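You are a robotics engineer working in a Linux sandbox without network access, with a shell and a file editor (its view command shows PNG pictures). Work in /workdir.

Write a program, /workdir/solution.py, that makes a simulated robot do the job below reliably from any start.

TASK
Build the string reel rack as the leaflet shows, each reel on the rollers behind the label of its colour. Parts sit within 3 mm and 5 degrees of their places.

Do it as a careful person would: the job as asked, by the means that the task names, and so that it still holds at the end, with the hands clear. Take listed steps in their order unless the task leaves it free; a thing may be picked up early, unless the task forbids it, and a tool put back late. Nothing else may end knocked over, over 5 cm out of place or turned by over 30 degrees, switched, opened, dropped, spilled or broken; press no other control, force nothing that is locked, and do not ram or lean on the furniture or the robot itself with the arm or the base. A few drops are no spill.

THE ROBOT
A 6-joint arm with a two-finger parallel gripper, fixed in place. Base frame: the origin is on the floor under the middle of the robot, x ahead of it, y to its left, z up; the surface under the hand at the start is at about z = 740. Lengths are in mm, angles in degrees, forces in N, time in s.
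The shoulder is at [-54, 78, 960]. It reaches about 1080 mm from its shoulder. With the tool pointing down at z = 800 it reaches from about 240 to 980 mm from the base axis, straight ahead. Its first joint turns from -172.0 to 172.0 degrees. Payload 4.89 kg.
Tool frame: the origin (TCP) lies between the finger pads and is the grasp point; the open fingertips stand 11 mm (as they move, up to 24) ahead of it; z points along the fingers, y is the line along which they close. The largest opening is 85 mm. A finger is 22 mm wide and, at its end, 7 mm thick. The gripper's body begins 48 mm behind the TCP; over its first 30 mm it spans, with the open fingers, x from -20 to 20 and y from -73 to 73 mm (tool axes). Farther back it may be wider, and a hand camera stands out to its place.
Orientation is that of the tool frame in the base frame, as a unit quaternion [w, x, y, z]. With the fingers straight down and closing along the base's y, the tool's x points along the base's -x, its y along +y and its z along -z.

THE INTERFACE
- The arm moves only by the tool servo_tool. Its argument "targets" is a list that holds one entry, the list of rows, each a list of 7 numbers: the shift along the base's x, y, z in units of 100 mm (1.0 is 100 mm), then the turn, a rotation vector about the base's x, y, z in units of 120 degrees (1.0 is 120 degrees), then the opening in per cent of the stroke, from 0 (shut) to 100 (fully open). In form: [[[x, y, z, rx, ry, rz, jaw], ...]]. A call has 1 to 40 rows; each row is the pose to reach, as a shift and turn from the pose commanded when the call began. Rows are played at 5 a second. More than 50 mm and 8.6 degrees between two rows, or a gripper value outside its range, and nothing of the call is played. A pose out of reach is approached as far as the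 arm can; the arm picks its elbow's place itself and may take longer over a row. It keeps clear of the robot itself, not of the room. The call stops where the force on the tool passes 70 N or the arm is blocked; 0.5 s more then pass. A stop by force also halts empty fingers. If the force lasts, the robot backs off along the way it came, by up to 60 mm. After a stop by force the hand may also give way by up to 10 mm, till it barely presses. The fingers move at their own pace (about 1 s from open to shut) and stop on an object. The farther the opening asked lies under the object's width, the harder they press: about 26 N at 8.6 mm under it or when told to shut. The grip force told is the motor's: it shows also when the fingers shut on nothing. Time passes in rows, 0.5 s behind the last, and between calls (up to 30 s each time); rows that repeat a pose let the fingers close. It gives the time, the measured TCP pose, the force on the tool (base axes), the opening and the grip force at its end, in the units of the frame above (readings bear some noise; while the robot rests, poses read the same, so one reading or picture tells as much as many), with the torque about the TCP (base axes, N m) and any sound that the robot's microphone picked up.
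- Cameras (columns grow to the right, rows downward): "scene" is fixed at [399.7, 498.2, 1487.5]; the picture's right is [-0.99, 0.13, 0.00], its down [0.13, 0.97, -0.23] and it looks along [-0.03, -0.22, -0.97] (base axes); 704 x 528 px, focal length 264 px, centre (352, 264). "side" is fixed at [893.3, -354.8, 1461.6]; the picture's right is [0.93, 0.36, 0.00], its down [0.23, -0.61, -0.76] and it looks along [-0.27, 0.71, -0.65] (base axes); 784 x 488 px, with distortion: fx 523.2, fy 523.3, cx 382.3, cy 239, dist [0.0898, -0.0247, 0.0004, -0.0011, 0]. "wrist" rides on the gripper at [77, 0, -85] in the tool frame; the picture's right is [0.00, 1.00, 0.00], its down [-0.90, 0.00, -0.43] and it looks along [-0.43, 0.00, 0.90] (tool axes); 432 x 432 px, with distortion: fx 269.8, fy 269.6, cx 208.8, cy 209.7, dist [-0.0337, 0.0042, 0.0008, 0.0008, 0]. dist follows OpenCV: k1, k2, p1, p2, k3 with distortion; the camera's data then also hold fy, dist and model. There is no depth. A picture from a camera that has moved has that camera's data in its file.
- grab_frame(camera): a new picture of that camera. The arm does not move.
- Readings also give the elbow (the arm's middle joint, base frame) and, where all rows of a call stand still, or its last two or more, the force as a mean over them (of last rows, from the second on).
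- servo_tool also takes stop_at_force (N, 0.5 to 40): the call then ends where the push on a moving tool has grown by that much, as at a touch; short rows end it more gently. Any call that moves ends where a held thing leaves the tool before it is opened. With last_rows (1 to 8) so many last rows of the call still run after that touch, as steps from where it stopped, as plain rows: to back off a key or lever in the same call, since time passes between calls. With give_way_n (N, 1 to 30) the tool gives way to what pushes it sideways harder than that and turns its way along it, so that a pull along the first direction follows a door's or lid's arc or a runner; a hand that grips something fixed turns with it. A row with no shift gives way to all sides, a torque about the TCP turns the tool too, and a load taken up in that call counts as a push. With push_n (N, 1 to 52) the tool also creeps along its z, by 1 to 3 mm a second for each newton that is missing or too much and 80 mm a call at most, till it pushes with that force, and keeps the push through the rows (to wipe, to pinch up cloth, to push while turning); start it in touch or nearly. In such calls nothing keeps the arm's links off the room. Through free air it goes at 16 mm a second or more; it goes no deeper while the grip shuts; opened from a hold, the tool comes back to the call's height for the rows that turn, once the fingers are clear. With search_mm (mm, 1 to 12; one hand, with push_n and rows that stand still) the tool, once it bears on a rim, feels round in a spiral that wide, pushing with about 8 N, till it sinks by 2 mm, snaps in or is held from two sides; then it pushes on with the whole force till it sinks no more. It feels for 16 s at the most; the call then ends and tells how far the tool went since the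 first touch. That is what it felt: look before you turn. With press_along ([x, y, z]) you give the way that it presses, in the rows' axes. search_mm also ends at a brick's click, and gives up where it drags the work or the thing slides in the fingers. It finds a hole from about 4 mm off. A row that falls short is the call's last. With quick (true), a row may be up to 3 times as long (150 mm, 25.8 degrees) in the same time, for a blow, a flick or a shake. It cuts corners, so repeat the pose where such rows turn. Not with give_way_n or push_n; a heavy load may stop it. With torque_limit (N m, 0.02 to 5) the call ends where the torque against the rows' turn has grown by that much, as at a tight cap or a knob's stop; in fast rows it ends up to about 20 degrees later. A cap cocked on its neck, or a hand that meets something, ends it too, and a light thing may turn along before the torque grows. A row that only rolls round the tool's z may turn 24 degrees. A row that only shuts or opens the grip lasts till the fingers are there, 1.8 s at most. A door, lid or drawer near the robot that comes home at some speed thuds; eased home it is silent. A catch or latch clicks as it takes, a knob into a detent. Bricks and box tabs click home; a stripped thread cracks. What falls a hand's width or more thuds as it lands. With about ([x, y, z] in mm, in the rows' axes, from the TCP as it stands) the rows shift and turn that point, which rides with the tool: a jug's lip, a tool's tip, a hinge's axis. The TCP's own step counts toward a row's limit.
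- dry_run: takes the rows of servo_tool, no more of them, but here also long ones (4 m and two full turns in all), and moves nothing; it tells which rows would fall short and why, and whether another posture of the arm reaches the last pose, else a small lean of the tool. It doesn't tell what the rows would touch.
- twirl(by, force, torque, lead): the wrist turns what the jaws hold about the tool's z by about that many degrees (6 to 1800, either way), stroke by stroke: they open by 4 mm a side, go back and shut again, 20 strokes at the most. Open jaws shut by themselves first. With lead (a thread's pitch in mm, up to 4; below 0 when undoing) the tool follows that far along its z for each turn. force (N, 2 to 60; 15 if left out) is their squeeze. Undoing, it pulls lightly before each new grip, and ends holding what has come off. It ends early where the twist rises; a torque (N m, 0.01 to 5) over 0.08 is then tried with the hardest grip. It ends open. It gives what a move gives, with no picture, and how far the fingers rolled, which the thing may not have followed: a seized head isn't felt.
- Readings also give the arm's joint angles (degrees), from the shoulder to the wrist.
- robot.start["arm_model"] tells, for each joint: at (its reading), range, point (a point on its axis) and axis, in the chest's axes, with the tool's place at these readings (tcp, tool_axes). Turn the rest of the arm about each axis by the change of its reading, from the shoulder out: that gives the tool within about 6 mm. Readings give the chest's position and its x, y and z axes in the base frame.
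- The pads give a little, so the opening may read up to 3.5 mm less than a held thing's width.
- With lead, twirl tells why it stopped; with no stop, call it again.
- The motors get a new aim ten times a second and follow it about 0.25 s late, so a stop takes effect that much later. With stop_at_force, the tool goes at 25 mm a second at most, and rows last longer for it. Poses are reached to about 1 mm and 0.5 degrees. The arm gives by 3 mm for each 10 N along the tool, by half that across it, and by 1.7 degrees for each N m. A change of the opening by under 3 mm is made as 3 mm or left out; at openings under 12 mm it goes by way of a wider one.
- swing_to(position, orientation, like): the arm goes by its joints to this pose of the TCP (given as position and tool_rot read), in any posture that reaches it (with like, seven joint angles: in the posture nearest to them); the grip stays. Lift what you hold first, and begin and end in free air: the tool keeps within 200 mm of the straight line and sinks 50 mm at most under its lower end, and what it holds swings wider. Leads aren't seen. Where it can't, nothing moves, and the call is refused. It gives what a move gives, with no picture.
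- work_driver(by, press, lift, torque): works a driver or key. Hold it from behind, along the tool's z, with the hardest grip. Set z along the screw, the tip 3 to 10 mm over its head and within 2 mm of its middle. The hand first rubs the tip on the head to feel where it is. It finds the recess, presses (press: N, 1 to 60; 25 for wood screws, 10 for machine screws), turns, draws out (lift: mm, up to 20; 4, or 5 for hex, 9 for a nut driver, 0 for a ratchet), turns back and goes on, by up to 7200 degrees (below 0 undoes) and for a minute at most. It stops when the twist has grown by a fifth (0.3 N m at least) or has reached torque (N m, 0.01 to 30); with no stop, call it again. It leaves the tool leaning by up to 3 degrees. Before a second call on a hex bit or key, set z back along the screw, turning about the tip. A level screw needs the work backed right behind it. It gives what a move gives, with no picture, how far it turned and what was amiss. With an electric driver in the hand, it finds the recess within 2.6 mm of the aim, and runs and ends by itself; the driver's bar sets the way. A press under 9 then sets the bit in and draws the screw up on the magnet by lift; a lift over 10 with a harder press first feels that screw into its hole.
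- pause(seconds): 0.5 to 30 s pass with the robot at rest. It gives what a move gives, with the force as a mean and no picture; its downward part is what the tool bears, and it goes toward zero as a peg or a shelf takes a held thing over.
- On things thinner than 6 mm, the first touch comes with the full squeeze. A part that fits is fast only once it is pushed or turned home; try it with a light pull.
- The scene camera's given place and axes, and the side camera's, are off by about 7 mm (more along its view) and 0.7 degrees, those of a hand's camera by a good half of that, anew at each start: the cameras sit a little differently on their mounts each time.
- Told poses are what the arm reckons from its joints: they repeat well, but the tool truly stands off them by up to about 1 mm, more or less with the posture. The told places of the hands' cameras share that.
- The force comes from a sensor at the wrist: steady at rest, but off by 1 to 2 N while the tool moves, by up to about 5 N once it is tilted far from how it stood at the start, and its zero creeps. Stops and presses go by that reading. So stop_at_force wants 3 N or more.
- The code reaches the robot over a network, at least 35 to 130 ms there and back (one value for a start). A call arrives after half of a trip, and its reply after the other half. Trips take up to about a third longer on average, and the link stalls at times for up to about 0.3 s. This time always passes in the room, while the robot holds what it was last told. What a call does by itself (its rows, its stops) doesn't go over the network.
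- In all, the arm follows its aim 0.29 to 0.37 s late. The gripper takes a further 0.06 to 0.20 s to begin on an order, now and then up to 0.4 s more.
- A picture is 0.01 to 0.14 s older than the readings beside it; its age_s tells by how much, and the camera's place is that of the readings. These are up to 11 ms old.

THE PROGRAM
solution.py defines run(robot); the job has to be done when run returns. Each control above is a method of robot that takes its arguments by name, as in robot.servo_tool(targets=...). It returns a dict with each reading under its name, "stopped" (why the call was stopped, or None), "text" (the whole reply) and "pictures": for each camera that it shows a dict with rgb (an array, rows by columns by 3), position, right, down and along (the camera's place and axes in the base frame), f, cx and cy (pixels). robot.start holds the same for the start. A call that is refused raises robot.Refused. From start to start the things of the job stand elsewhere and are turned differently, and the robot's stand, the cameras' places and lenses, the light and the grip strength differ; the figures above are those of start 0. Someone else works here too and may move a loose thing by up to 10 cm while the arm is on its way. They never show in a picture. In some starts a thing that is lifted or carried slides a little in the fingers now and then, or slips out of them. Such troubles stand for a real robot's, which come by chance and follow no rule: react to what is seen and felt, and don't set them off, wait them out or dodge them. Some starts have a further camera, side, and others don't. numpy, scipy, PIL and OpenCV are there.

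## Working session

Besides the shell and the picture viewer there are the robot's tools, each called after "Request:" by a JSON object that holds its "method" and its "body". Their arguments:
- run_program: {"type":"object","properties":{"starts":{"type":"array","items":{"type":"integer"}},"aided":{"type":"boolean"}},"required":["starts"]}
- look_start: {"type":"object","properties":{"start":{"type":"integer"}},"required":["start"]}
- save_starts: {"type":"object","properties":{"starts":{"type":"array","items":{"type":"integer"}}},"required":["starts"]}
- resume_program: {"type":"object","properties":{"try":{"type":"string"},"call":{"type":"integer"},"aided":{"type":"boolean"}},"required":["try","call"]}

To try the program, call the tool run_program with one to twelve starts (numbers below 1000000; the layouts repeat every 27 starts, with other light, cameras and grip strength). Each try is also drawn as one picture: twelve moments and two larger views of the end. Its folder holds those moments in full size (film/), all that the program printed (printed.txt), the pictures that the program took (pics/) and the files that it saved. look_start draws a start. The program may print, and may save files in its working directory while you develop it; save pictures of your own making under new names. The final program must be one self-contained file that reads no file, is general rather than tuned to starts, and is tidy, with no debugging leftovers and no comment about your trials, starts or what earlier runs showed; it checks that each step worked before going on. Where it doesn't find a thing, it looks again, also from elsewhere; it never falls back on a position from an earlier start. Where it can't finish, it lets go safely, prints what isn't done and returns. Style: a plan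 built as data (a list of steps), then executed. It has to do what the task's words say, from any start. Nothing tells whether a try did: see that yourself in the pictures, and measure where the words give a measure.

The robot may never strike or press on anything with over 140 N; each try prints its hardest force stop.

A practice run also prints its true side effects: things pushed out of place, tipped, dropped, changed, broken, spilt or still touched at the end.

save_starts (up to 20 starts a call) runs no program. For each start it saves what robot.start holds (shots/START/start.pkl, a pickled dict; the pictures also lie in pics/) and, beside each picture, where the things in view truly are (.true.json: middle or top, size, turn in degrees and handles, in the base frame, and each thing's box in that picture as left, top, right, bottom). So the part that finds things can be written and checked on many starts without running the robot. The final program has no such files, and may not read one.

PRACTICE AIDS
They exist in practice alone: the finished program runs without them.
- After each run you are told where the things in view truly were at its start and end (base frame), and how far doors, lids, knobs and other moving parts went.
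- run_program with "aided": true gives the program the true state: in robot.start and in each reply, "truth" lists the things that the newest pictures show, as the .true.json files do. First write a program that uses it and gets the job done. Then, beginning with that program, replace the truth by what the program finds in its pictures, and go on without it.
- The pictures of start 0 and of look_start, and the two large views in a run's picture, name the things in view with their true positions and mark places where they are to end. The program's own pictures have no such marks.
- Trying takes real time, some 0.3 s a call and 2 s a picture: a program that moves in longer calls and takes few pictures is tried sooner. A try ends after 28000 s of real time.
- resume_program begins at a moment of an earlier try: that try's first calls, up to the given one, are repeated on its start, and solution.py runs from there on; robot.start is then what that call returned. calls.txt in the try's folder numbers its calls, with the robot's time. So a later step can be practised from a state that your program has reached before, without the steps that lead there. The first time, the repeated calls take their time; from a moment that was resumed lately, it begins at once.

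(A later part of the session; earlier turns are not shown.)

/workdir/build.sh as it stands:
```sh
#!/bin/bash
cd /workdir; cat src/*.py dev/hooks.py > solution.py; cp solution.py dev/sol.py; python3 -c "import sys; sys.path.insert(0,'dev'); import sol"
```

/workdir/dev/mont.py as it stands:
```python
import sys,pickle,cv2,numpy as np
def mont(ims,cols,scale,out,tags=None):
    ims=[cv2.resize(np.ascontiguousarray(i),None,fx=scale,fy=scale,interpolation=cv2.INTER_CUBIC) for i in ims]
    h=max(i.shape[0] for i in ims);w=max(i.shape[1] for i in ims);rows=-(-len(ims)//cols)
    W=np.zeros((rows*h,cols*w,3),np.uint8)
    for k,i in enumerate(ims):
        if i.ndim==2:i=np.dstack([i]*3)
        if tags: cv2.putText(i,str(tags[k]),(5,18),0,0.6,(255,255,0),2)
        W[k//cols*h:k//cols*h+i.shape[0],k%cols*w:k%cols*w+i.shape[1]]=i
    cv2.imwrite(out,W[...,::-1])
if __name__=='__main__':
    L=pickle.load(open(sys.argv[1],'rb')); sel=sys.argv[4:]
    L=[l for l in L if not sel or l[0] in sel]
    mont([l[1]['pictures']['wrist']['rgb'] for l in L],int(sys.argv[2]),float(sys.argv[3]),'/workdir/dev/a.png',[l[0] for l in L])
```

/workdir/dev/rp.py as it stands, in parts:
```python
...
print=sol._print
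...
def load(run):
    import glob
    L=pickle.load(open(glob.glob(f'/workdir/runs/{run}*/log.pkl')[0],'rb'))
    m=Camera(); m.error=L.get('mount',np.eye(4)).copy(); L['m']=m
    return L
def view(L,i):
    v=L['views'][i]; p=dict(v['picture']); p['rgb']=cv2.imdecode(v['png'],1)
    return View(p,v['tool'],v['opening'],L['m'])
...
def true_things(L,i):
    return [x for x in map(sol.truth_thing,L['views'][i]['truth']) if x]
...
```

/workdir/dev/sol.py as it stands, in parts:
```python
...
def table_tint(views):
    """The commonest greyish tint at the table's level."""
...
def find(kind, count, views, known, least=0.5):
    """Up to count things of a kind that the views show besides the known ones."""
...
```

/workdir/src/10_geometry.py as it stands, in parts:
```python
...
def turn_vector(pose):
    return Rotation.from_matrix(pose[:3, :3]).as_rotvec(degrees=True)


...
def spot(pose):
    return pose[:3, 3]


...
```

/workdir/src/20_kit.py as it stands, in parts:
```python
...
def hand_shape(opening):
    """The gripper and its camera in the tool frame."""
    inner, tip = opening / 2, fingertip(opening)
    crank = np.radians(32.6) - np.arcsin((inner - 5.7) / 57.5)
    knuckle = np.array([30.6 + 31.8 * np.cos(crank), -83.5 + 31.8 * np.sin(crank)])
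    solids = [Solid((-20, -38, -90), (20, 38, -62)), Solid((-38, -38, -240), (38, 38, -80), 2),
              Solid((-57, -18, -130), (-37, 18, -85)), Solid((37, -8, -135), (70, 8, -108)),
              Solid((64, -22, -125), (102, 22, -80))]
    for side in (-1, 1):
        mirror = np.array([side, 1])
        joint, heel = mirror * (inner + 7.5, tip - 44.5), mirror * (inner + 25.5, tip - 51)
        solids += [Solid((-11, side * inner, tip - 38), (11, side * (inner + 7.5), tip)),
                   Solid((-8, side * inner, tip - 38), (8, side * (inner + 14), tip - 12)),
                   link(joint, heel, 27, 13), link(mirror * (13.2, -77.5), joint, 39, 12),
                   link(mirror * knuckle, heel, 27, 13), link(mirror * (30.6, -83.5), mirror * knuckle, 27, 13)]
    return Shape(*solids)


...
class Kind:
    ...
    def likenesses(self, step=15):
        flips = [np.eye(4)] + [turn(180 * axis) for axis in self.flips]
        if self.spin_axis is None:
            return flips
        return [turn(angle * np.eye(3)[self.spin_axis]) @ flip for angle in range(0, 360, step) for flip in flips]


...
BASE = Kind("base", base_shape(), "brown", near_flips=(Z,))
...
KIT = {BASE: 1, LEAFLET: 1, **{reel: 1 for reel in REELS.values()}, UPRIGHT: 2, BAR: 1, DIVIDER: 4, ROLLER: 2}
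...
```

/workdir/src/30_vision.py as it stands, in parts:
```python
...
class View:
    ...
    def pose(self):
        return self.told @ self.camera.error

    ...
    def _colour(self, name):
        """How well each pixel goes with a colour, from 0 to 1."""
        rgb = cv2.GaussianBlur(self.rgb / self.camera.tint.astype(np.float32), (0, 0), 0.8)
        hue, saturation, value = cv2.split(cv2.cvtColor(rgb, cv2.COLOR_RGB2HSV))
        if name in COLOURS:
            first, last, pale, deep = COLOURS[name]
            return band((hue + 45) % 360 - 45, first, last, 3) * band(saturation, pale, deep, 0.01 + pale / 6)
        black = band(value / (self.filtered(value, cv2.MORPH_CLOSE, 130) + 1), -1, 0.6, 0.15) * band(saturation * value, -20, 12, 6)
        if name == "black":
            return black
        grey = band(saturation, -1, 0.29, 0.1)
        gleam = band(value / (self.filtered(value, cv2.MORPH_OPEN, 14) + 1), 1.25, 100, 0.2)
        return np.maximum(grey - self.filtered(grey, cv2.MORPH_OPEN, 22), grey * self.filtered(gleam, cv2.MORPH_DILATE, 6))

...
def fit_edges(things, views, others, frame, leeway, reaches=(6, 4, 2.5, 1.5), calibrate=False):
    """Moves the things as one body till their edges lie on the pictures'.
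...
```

View /workdir/dev/a.png

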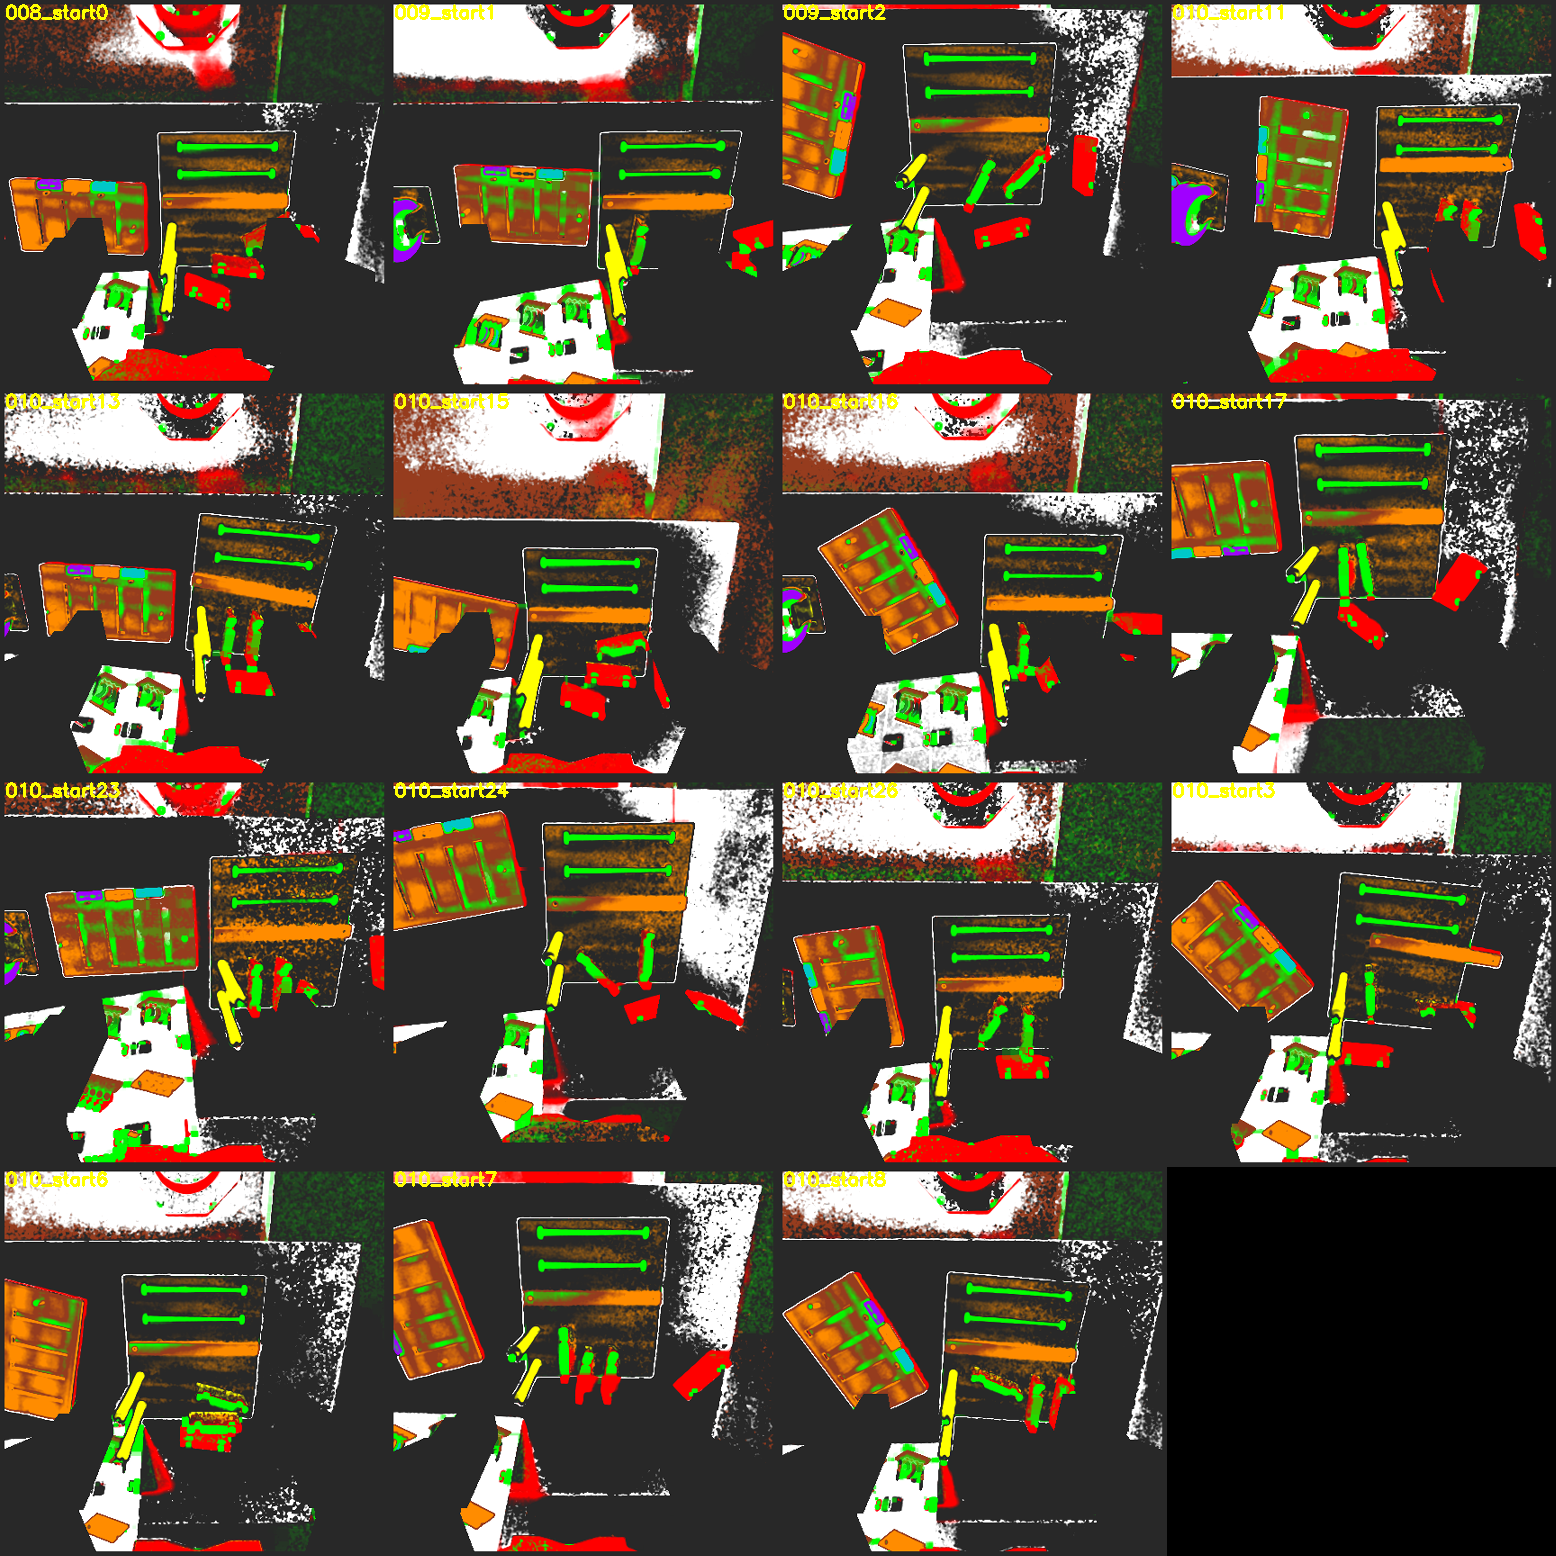

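```bash
cd /workdir && sed -i 's/Solid((-20, -38, -90), (20, 38, -62))/Solid((-20, -38, -90), (20, 38, -49))/' src/20_kit.py && sed -i 's/band(saturation \* value, -20, 12, 6)/band(saturation, -1, 0.55, 0.2)/' src/30_vision.py && ./build.sh; cd dev; cat > tf.py <<'EOF'
from rp import *
import glob,time
cv2.setNumThreads(1)
runs=[r.split('/')[-1] for r in sorted(sum([glob.glob(f'../runs/{a}*') for a in sys.argv[1:]],[]))]
def one(r):
    out=[]; L=load(r); vs=[view(L,i) for i in range(8)]; cam=L['m']; old=cam.error.copy(); cam.error=np.eye(4); cam.tint=table_tint(vs[:5])
    T=[t for i in range(8) for t in true_things(L,i)]
    known=[]
    for k,n in KIT.items():
        t0=time.time()
        f=find(k,n,vs[:5] if k is BASE else vs,known,0.15 if k is BASE else 0.3)
        if k is BASE and f:
            fit=fit_edges(f,vs,[],f[0].pose,(8,8,.3,.05,.05,3),(8,6,4,2.5,1.5,1.5),calibrate=True); f[0].pose=fit.motion@f[0].pose
            out.append(f'{r} cal {fit.support:.2f} {spot(inv(old)@cam.error)} {turn_vector(inv(old)@cam.error)}')
        known+=f
        if len(f)<n: out.append(f'   MISSING {k.name}')
        for t in f:
            c=min([x for x in T if x.kind is k],key=lambda x:norm(x.centre-t.centre)); a=min(norm(turn_vector(inv(c.pose)@t.pose@l)) for l in k.likenesses(1))
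            if norm(t.centre-c.centre)>2.5 or a>1.5 or t.dbg[3]<0.6: out.append(f'   {k.name} {t.centre-c.centre} {a:.1f} {[float(x) for x in t.dbg]} {time.time()-t0:.1f}s')
    return '\n'.join(out)
from multiprocessing import Pool
with Pool(2) as p:
    for o in p.imap(one,runs): print(o)
EOF
time OMP_NUM_THREADS=1 python3 tf.py 008 009 010
```

```text
008_start0 cal 0.98 [-0.39 -1.01  1.61] [-0.05  0.02  0.22]
   MISSING leaflet
   teal reel [ 20.77 -14.8  -13.28] 14.7 [0.47, 187.0, 0.8100000023841858, 0.39, 8.0] 1.0s
   purple reel [ 2.97 -2.67 -2.09] 2.8 [0.47, 146.0, 0.7699999809265137, 0.38, 1.0] 0.8s
   orange reel [ 16.99 -11.52  -9.27] 12.5 [0.42, 170.0, 0.8299999833106995, 0.35, 6.0] 1.1s
   roller [-2.11  4.55  0.13] 0.1 [0.63, 662.0, 0.8899999856948853, 0.58, 1.0] 2.9s
009_start1 cal 0.97 [ 0.49  1.44 -2.79] [ 0.04 -0.07  0.  ]
   base [0.56 0.14 2.8 ] 0.2 [0.92, 1637.0, 0.8999999761581421, 0.86, 3.0] 2.6s
   MISSING leaflet
   MISSING teal reel
   MISSING purple reel
   MISSING orange reel
   upright [ 0.66 -0.11  3.74] 0.2 [0.91, 467.0, 0.9399999976158142, 0.85, 2.0] 3.1s
   upright [1.13 0.37 3.35] 0.1 [0.88, 558.0, 0.8399999737739563, 0.79, 0.0] 3.2s
   top bar [ 3.73  3.95 -3.53] 90.0 [0.57, 758.0, 0.9700000286102295, 0.55, 0.0] 2.0s
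   divider [ 0.32 -0.38  3.  ] 0.4 [0.87, 617.0, 0.9399999976158142, 0.83, 0.0] 15.5s
   divider [1.35 0.09 3.23] 0.3 [0.92, 320.0, 0.9700000286102295, 0.87, 0.0] 15.5s
   divider [ 0.86 -0.38  3.7 ] 0.2 [0.88, 355.0, 0.9599999785423279, 0.83, 0.0] 15.5s
   divider [0.56 0.11 3.59] 0.6 [0.94, 300.0, 0.8500000238418579, 0.83, 4.0] 15.5s
   roller [0.89 0.28 5.85] 0.4 [0.7, 620.0, 0.9300000071525574, 0.66, 0.0] 2.8s
   roller [0.32 0.05 4.77] 0.1 [0.72, 544.0, 0.8799999952316284, 0.66, 1.0] 2.8s
009_start2 cal 1.00 [ 0.09  0.01 -0.08] [-0.   -0.02  0.01]
   MISSING leaflet
   MISSING teal reel
   MISSING purple reel
   MISSING orange reel
   top bar [-3.45  1.64 -8.64] 0.1 [0.64, 662.0, 0.949999988079071, 0.61, 4.0] 1.6s
010_start11 cal 0.98 [ 0.03 -0.56  2.86] [ 0.05  0.04 -0.02]
   base [-1.35  0.05 -3.49] 0.5 [0.5, 1664.0, 0.9200000166893005, 0.47, 0.0] 2.8s
   MISSING leaflet
   teal reel [-9.   -8.06  4.7 ] 13.0 [0.37, 311.0, 0.7599999904632568, 0.31, 1.0] 0.9s
   MISSING purple reel
   MISSING orange reel
   upright [ -0.41   0.05 -17.34] 180.0 [0.95, 418.0, 0.9200000166893005, 0.88, 1.0] 3.1s
   upright [ -0.81  -0.42 -17.5 ] 180.0 [0.92, 468.0, 0.8299999833106995, 0.81, 1.0] 3.2s
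   top bar [-2.64 -3.53 -7.29] 64.0 [0.45, 746.0, 0.9399999976158142, 0.43, 2.0] 1.9s
   divider [-0.95 -0.83 -2.63] 0.0 [0.91, 367.0, 0.9200000166893005, 0.84, 8.0] 12.6s
   divider [-0.81 -0.51 -2.79] 0.2 [0.76, 336.0, 0.9599999785423279, 0.72, 16.0] 12.6s
   roller [ 5.8  -6.14 -0.3 ] 0.2 [0.58, 566.0, 0.8999999761581421, 0.54, 0.0] 2.7s
010_start13 cal 0.99 [-0.65 -2.21  4.12] [-0.08  0.1  -0.01]
   base [-0.81  0.12 -4.87] 0.1 [0.93, 1479.0, 0.9200000166893005, 0.88, 1.0] 2.8s
   leaflet [-104.45   -7.89    0.  ] 160.7 [0.52, 75.0, 0.7599999904632568, 0.38, 5.0] 0.7s
   teal reel [ -0.57 -10.46  -1.29] 3.5 [0.43, 194.0, 0.9100000262260437, 0.38, 0.0] 1.0s
   purple reel [-1.09 -0.55 -3.68] 0.6 [0.63, 237.0, 0.75, 0.51, 0.0] 1.0s
   orange reel [ 9.06 -7.66 -3.71] 14.8 [0.42, 179.0, 0.8100000023841858, 0.35, 8.0] 1.1s
   upright [-1.41 -0.3  -3.78] 0.3 [0.94, 630.0, 0.9100000262260437, 0.88, 0.0] 3.4s
   upright [-0.82 -0.37 -3.54] 0.5 [0.95, 542.0, 0.949999988079071, 0.9, 0.0] 3.4s
   top bar [-0.35  0.25 -3.01] 5.3 [0.85, 718.0, 0.949999988079071, 0.81, 2.0] 1.9s
   divider [-1.19  0.24 -3.93] 0.1 [0.79, 625.0, 0.9399999976158142, 0.75, 14.0] 15.5s
   divider [-0.37  0.06 -4.66] 0.1 [0.99, 426.0, 0.9700000286102295, 0.95, 2.0] 15.5s
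   divider [-1.24  0.39 -4.52] 0.0 [0.89, 434.0, 0.9399999976158142, 0.83, 0.0] 15.5s
   divider [-0.87  0.26 -4.62] 0.4 [0.86, 323.0, 0.949999988079071, 0.8, 0.0] 15.5s
   roller [-1.1  -0.39 -3.13] 0.1 [0.71, 635.0, 0.949999988079071, 0.68, 0.0] 2.2s
   roller [-1.03 -0.23 -3.06] 0.4 [0.69, 613.0, 0.9300000071525574, 0.65, 0.0] 2.3s
010_start15 cal 0.97 [-0.08 -0.52  0.86] [-0.03  0.01 -0.  ]
   MISSING leaflet
   MISSING teal reel
   purple reel [11.12 -1.13 -9.8 ] 5.9 [0.35, 148.0, 0.9200000166893005, 0.31, 1.0] 0.9s
   MISSING orange reel
   top bar [ 0.19 -0.76 -3.26] 62.4 [0.56, 747.0, 0.949999988079071, 0.53, 0.0] 3.3s
010_start16 cal 0.99 [-0.22  0.64 -1.87] [-0.   -0.01  0.02]
   MISSING leaflet
   MISSING teal reel
   MISSING purple reel
   orange reel [15.28 10.63 -4.3 ] 10.4 [0.43, 167.0, 0.8500000238418579, 0.37, 7.0] 1.0s
   upright [  0.3  -0.3 -12.3] 180.0 [0.92, 348.0, 0.949999988079071, 0.86, 5.0] 2.7s
   upright [  0.29  -0.33 -12.19] 180.0 [0.92, 436.0, 0.9300000071525574, 0.86, 1.0] 2.7s
   top bar [2.55 0.91 0.3 ] 79.1 [0.51, 801.0, 0.949999988079071, 0.49, 0.0] 2.0s
   divider [ 1.06 -0.66  2.68] 0.5 [0.88, 373.0, 0.9700000286102295, 0.83, 16.0] 13.3s
   divider [ 0.95 -0.84  4.81] 0.4 [0.74, 603.0, 0.949999988079071, 0.71, 2.0] 13.3s
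   divider [ 0.65 -0.4   3.  ] 0.2 [0.89, 249.0, 0.949999988079071, 0.82, 4.0] 13.3s
   roller [ 0.73 -0.4   2.44] 0.6 [0.72, 594.0, 0.8899999856948853, 0.67, 1.0] 2.0s
   roller [ 4.97 -4.62  2.52] 0.6 [0.54, 564.0, 0.9100000262260437, 0.5, 0.0] 2.0s
010_start17 cal 0.93 [ 1.85  0.29 -6.48] [-0.26 -0.16 -0.12]
   base [0.85 0.8  5.58] 0.2 [0.99, 1169.0, 0.9100000262260437, 0.93, 1.0] 1.9s
   MISSING leaflet
   MISSING teal reel
   MISSING purple reel
   MISSING orange reel
   upright [-0.66  0.85  7.31] 0.2 [0.9, 548.0, 0.9399999976158142, 0.85, 2.0] 2.6s
   upright [0.54 1.02 6.23] 0.1 [0.81, 556.0, 0.949999988079071, 0.77, 2.0] 2.6s
   top bar [-0.31  0.51  5.49] 0.1 [0.86, 641.0, 0.949999988079071, 0.82, 1.0] 1.6s
   divider [-0.06  0.72  8.17] 0.2 [0.93, 632.0, 0.9599999785423279, 0.89, 6.0] 13.6s
   divider [-0.27  0.34  6.54] 149.0 [0.87, 505.0, 0.9700000286102295, 0.84, 11.0] 13.6s
   divider [-0.11  1.07  6.  ] 0.6 [0.78, 647.0, 0.9200000166893005, 0.73, 0.0] 13.6s
   divider [0.37 0.68 6.68] 0.0 [0.76, 625.0, 0.8299999833106995, 0.68, 0.0] 13.6s
   roller [-5.05  2.11 -7.49] 0.3 [0.58, 283.0, 0.8799999952316284, 0.52, 8.0] 2.0s
   roller [-3.36  2.96 -1.82] 0.0 [0.53, 509.0, 0.8199999928474426, 0.47, 1.0] 2.0s
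010_start23 cal 0.78 [ 0.7  -2.38 -7.27] [-0.45  0.1  -0.1 ]
   base [-0.31  0.85  6.4 ] 0.5 [0.66, 1643.0, 0.9300000071525574, 0.64, 3.0] 2.2s
   MISSING leaflet
   MISSING teal reel
   MISSING purple reel
   MISSING orange reel
   upright [-1.5   0.03 -6.43] 180.0 [0.85, 462.0, 0.9100000262260437, 0.79, 1.0] 2.6s
   upright [-1.83 -0.05 -5.74] 180.0 [0.85, 429.0, 0.8500000238418579, 0.76, 1.0] 2.6s
   top bar [-1.66 -0.35  1.34] 90.0 [0.49, 763.0, 0.9399999976158142, 0.47, 0.0] 1.7s
   divider [-1.38 -0.37  7.66] 0.1 [0.85, 465.0, 0.9599999785423279, 0.81, 4.0] 13.4s
   divider [-1.67 -0.56  6.85] 0.5 [0.84, 333.0, 0.9700000286102295, 0.79, 16.0] 13.4s
   divider [-0.65 -0.18  6.23] 0.0 [0.77, 560.0, 0.9399999976158142, 0.73, 0.0] 13.4s
   divider [-0.79 -0.98  8.81] 0.6 [0.91, 361.0, 0.9200000166893005, 0.84, 0.0] 13.4s
   roller [-0.21  0.29  7.01] 0.2 [0.67, 498.0, 0.8199999928474426, 0.59, 0.0] 1.8s
   roller [-1.26 -0.15  9.24] 0.8 [0.49, 363.0, 0.8399999737739563, 0.43, 1.0] 1.8s
010_start24 cal 1.00 [-0.37 -0.61  2.35] [0.03 0.05 0.02]
   base [-0.7   0.06 -2.86] 0.1 [0.99, 1143.0, 0.9399999976158142, 0.94, 9.0] 1.5s
   MISSING leaflet
   MISSING teal reel
   MISSING purple reel
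   MISSING orange reel
   top bar [-7.85  7.31 -2.92] 0.2 [0.6, 626.0, 0.949999988079071, 0.57, 3.0] 1.7s
   roller [-4.01  4.15 -2.4 ] 0.2 [0.52, 407.0, 0.8700000047683716, 0.46, 2.0] 1.7s
010_start26 cal 0.97 [ 0.17 -0.74  2.17] [-0.    0.01 -0.02]
   base [-0.05 -0.02 -2.92] 0.2 [0.84, 1293.0, 0.9399999976158142, 0.81, 0.0] 1.8s
   leaflet [-100.77 -115.98    0.03] 180.0 [0.52, 98.0, 0.6100000143051147, 0.35, 4.0] 0.5s
   MISSING teal reel
   MISSING purple reel
   MISSING orange reel
   upright [ -0.5    0.29 -17.39] 180.0 [0.94, 383.0, 0.9399999976158142, 0.88, 3.0] 2.6s
   upright [-0.23  0.2  -2.76] 0.1 [0.95, 476.0, 0.9300000071525574, 0.89, 0.0] 2.6s
   top bar [-3.28  6.76 -2.06] 21.2 [0.52, 636.0, 0.9599999785423279, 0.5, 3.0] 2.5s
   divider [-0.23  0.94 -2.54] 180.0 [0.84, 269.0, 0.9599999785423279, 0.78, 1.0] 9.2s
010_start3 cal 0.99 [ 0.04  0.01 -0.02] [ 0.   -0.01 -0.  ]
   MISSING leaflet
   teal reel [ 18.68 -11.16  -1.5 ] 3.7 [0.45, 221.0, 0.7200000286102295, 0.36, 2.0] 0.7s
   purple reel [ 4.16 -3.08  0.28] 5.9 [0.47, 311.0, 0.7200000286102295, 0.38, 1.0] 0.7s
   orange reel [ 14.07 -15.72  -0.12] 5.0 [0.41, 150.0, 0.800000011920929, 0.34, 0.0] 0.8s
   upright [ -0.86  -0.02 -13.87] 180.0 [0.93, 452.0, 0.9300000071525574, 0.87, 1.0] 2.5s
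   top bar [ 0.83 -0.5   4.02] 23.9 [0.59, 628.0, 0.9599999785423279, 0.57, 2.0] 1.7s
010_start6 cal 0.95 [ 0.03  0.29 -1.24] [-0.   -0.03  0.01]
   MISSING leaflet
   teal reel [  8.02 -22.85   2.32] 10.4 [0.38, 232.0, 0.7799999713897705, 0.32, 0.0] 0.7s
   MISSING purple reel
   MISSING orange reel
   upright [  0.62  -1.63 -13.04] 180.0 [0.92, 453.0, 0.9599999785423279, 0.87, 1.0] 2.5s
   upright [  0.54  -1.6  -13.04] 180.0 [0.91, 401.0, 0.9599999785423279, 0.86, 1.0] 2.6s
   top bar [ 0.49 -2.    2.43] 5.9 [0.77, 807.0, 0.949999988079071, 0.74, 0.0] 1.7s
   MISSING divider
   roller [ 0.81 -1.42  5.58] 0.7 [0.59, 497.0, 0.9300000071525574, 0.55, 7.0] 2.2s
   roller [ 0.27 -0.43  6.12] 0.5 [0.57, 714.0, 0.9100000262260437, 0.53, 1.0] 2.2s
010_start7 cal 0.97 [-0.09 -0.76  1.79] [-0.01  0.04 -0.02]
   MISSING leaflet
   MISSING teal reel
   MISSING purple reel
   MISSING orange reel
   upright [  0.47   0.21 -15.52] 180.0 [0.94, 419.0, 0.9300000071525574, 0.87, 1.0] 2.6s
   top bar [0.07 0.35 2.05] 90.0 [0.43, 715.0, 0.9599999785423279, 0.41, 0.0] 1.6s
   roller [-0.84 -0.7   2.58] 0.2 [0.49, 500.0, 0.9100000262260437, 0.46, 2.0] 1.6s
010_start8 cal 0.99 [-0.08  0.3  -0.97] [-0.01 -0.02  0.01]
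   base [-0.3   0.19  0.55] 0.2 [0.56, 1433.0, 0.9200000166893005, 0.53, 0.0] 2.1s
   MISSING leaflet
   teal reel [  7.29 -19.49  -0.68] 9.6 [0.4, 266.0, 0.7699999809265137, 0.33, 0.0] 0.7s
   purple reel [ 1.3  -2.83  0.72] 3.3 [0.5, 289.0, 0.75, 0.41, 0.0] 0.7s
   orange reel [  9.98 -15.51   1.67] 11.2 [0.36, 162.0, 0.8199999928474426, 0.3, 0.0] 0.8s
   upright [  0.12  -0.18 -13.76] 180.0 [0.92, 520.0, 0.9399999976158142, 0.86, 1.0] 2.6s
   upright [  0.53  -0.74 -13.36] 180.0 [0.93, 441.0, 0.9399999976158142, 0.87, 1.0] 2.6s
   top bar [ 0.85 -0.23  2.43] 5.2 [0.79, 713.0, 0.949999988079071, 0.75, 2.0] 2.1s
   divider [ 0.1   0.24 -0.51] 180.0 [0.77, 261.0, 0.9599999785423279, 0.72, 1.0] 10.8s
   roller [-3.54  4.32  2.41] 0.4 [0.58, 627.0, 0.9200000166893005, 0.54, 0.0] 2.3s
real	3m18.094s
user	6m18.264s
sys	0m3.469s
```

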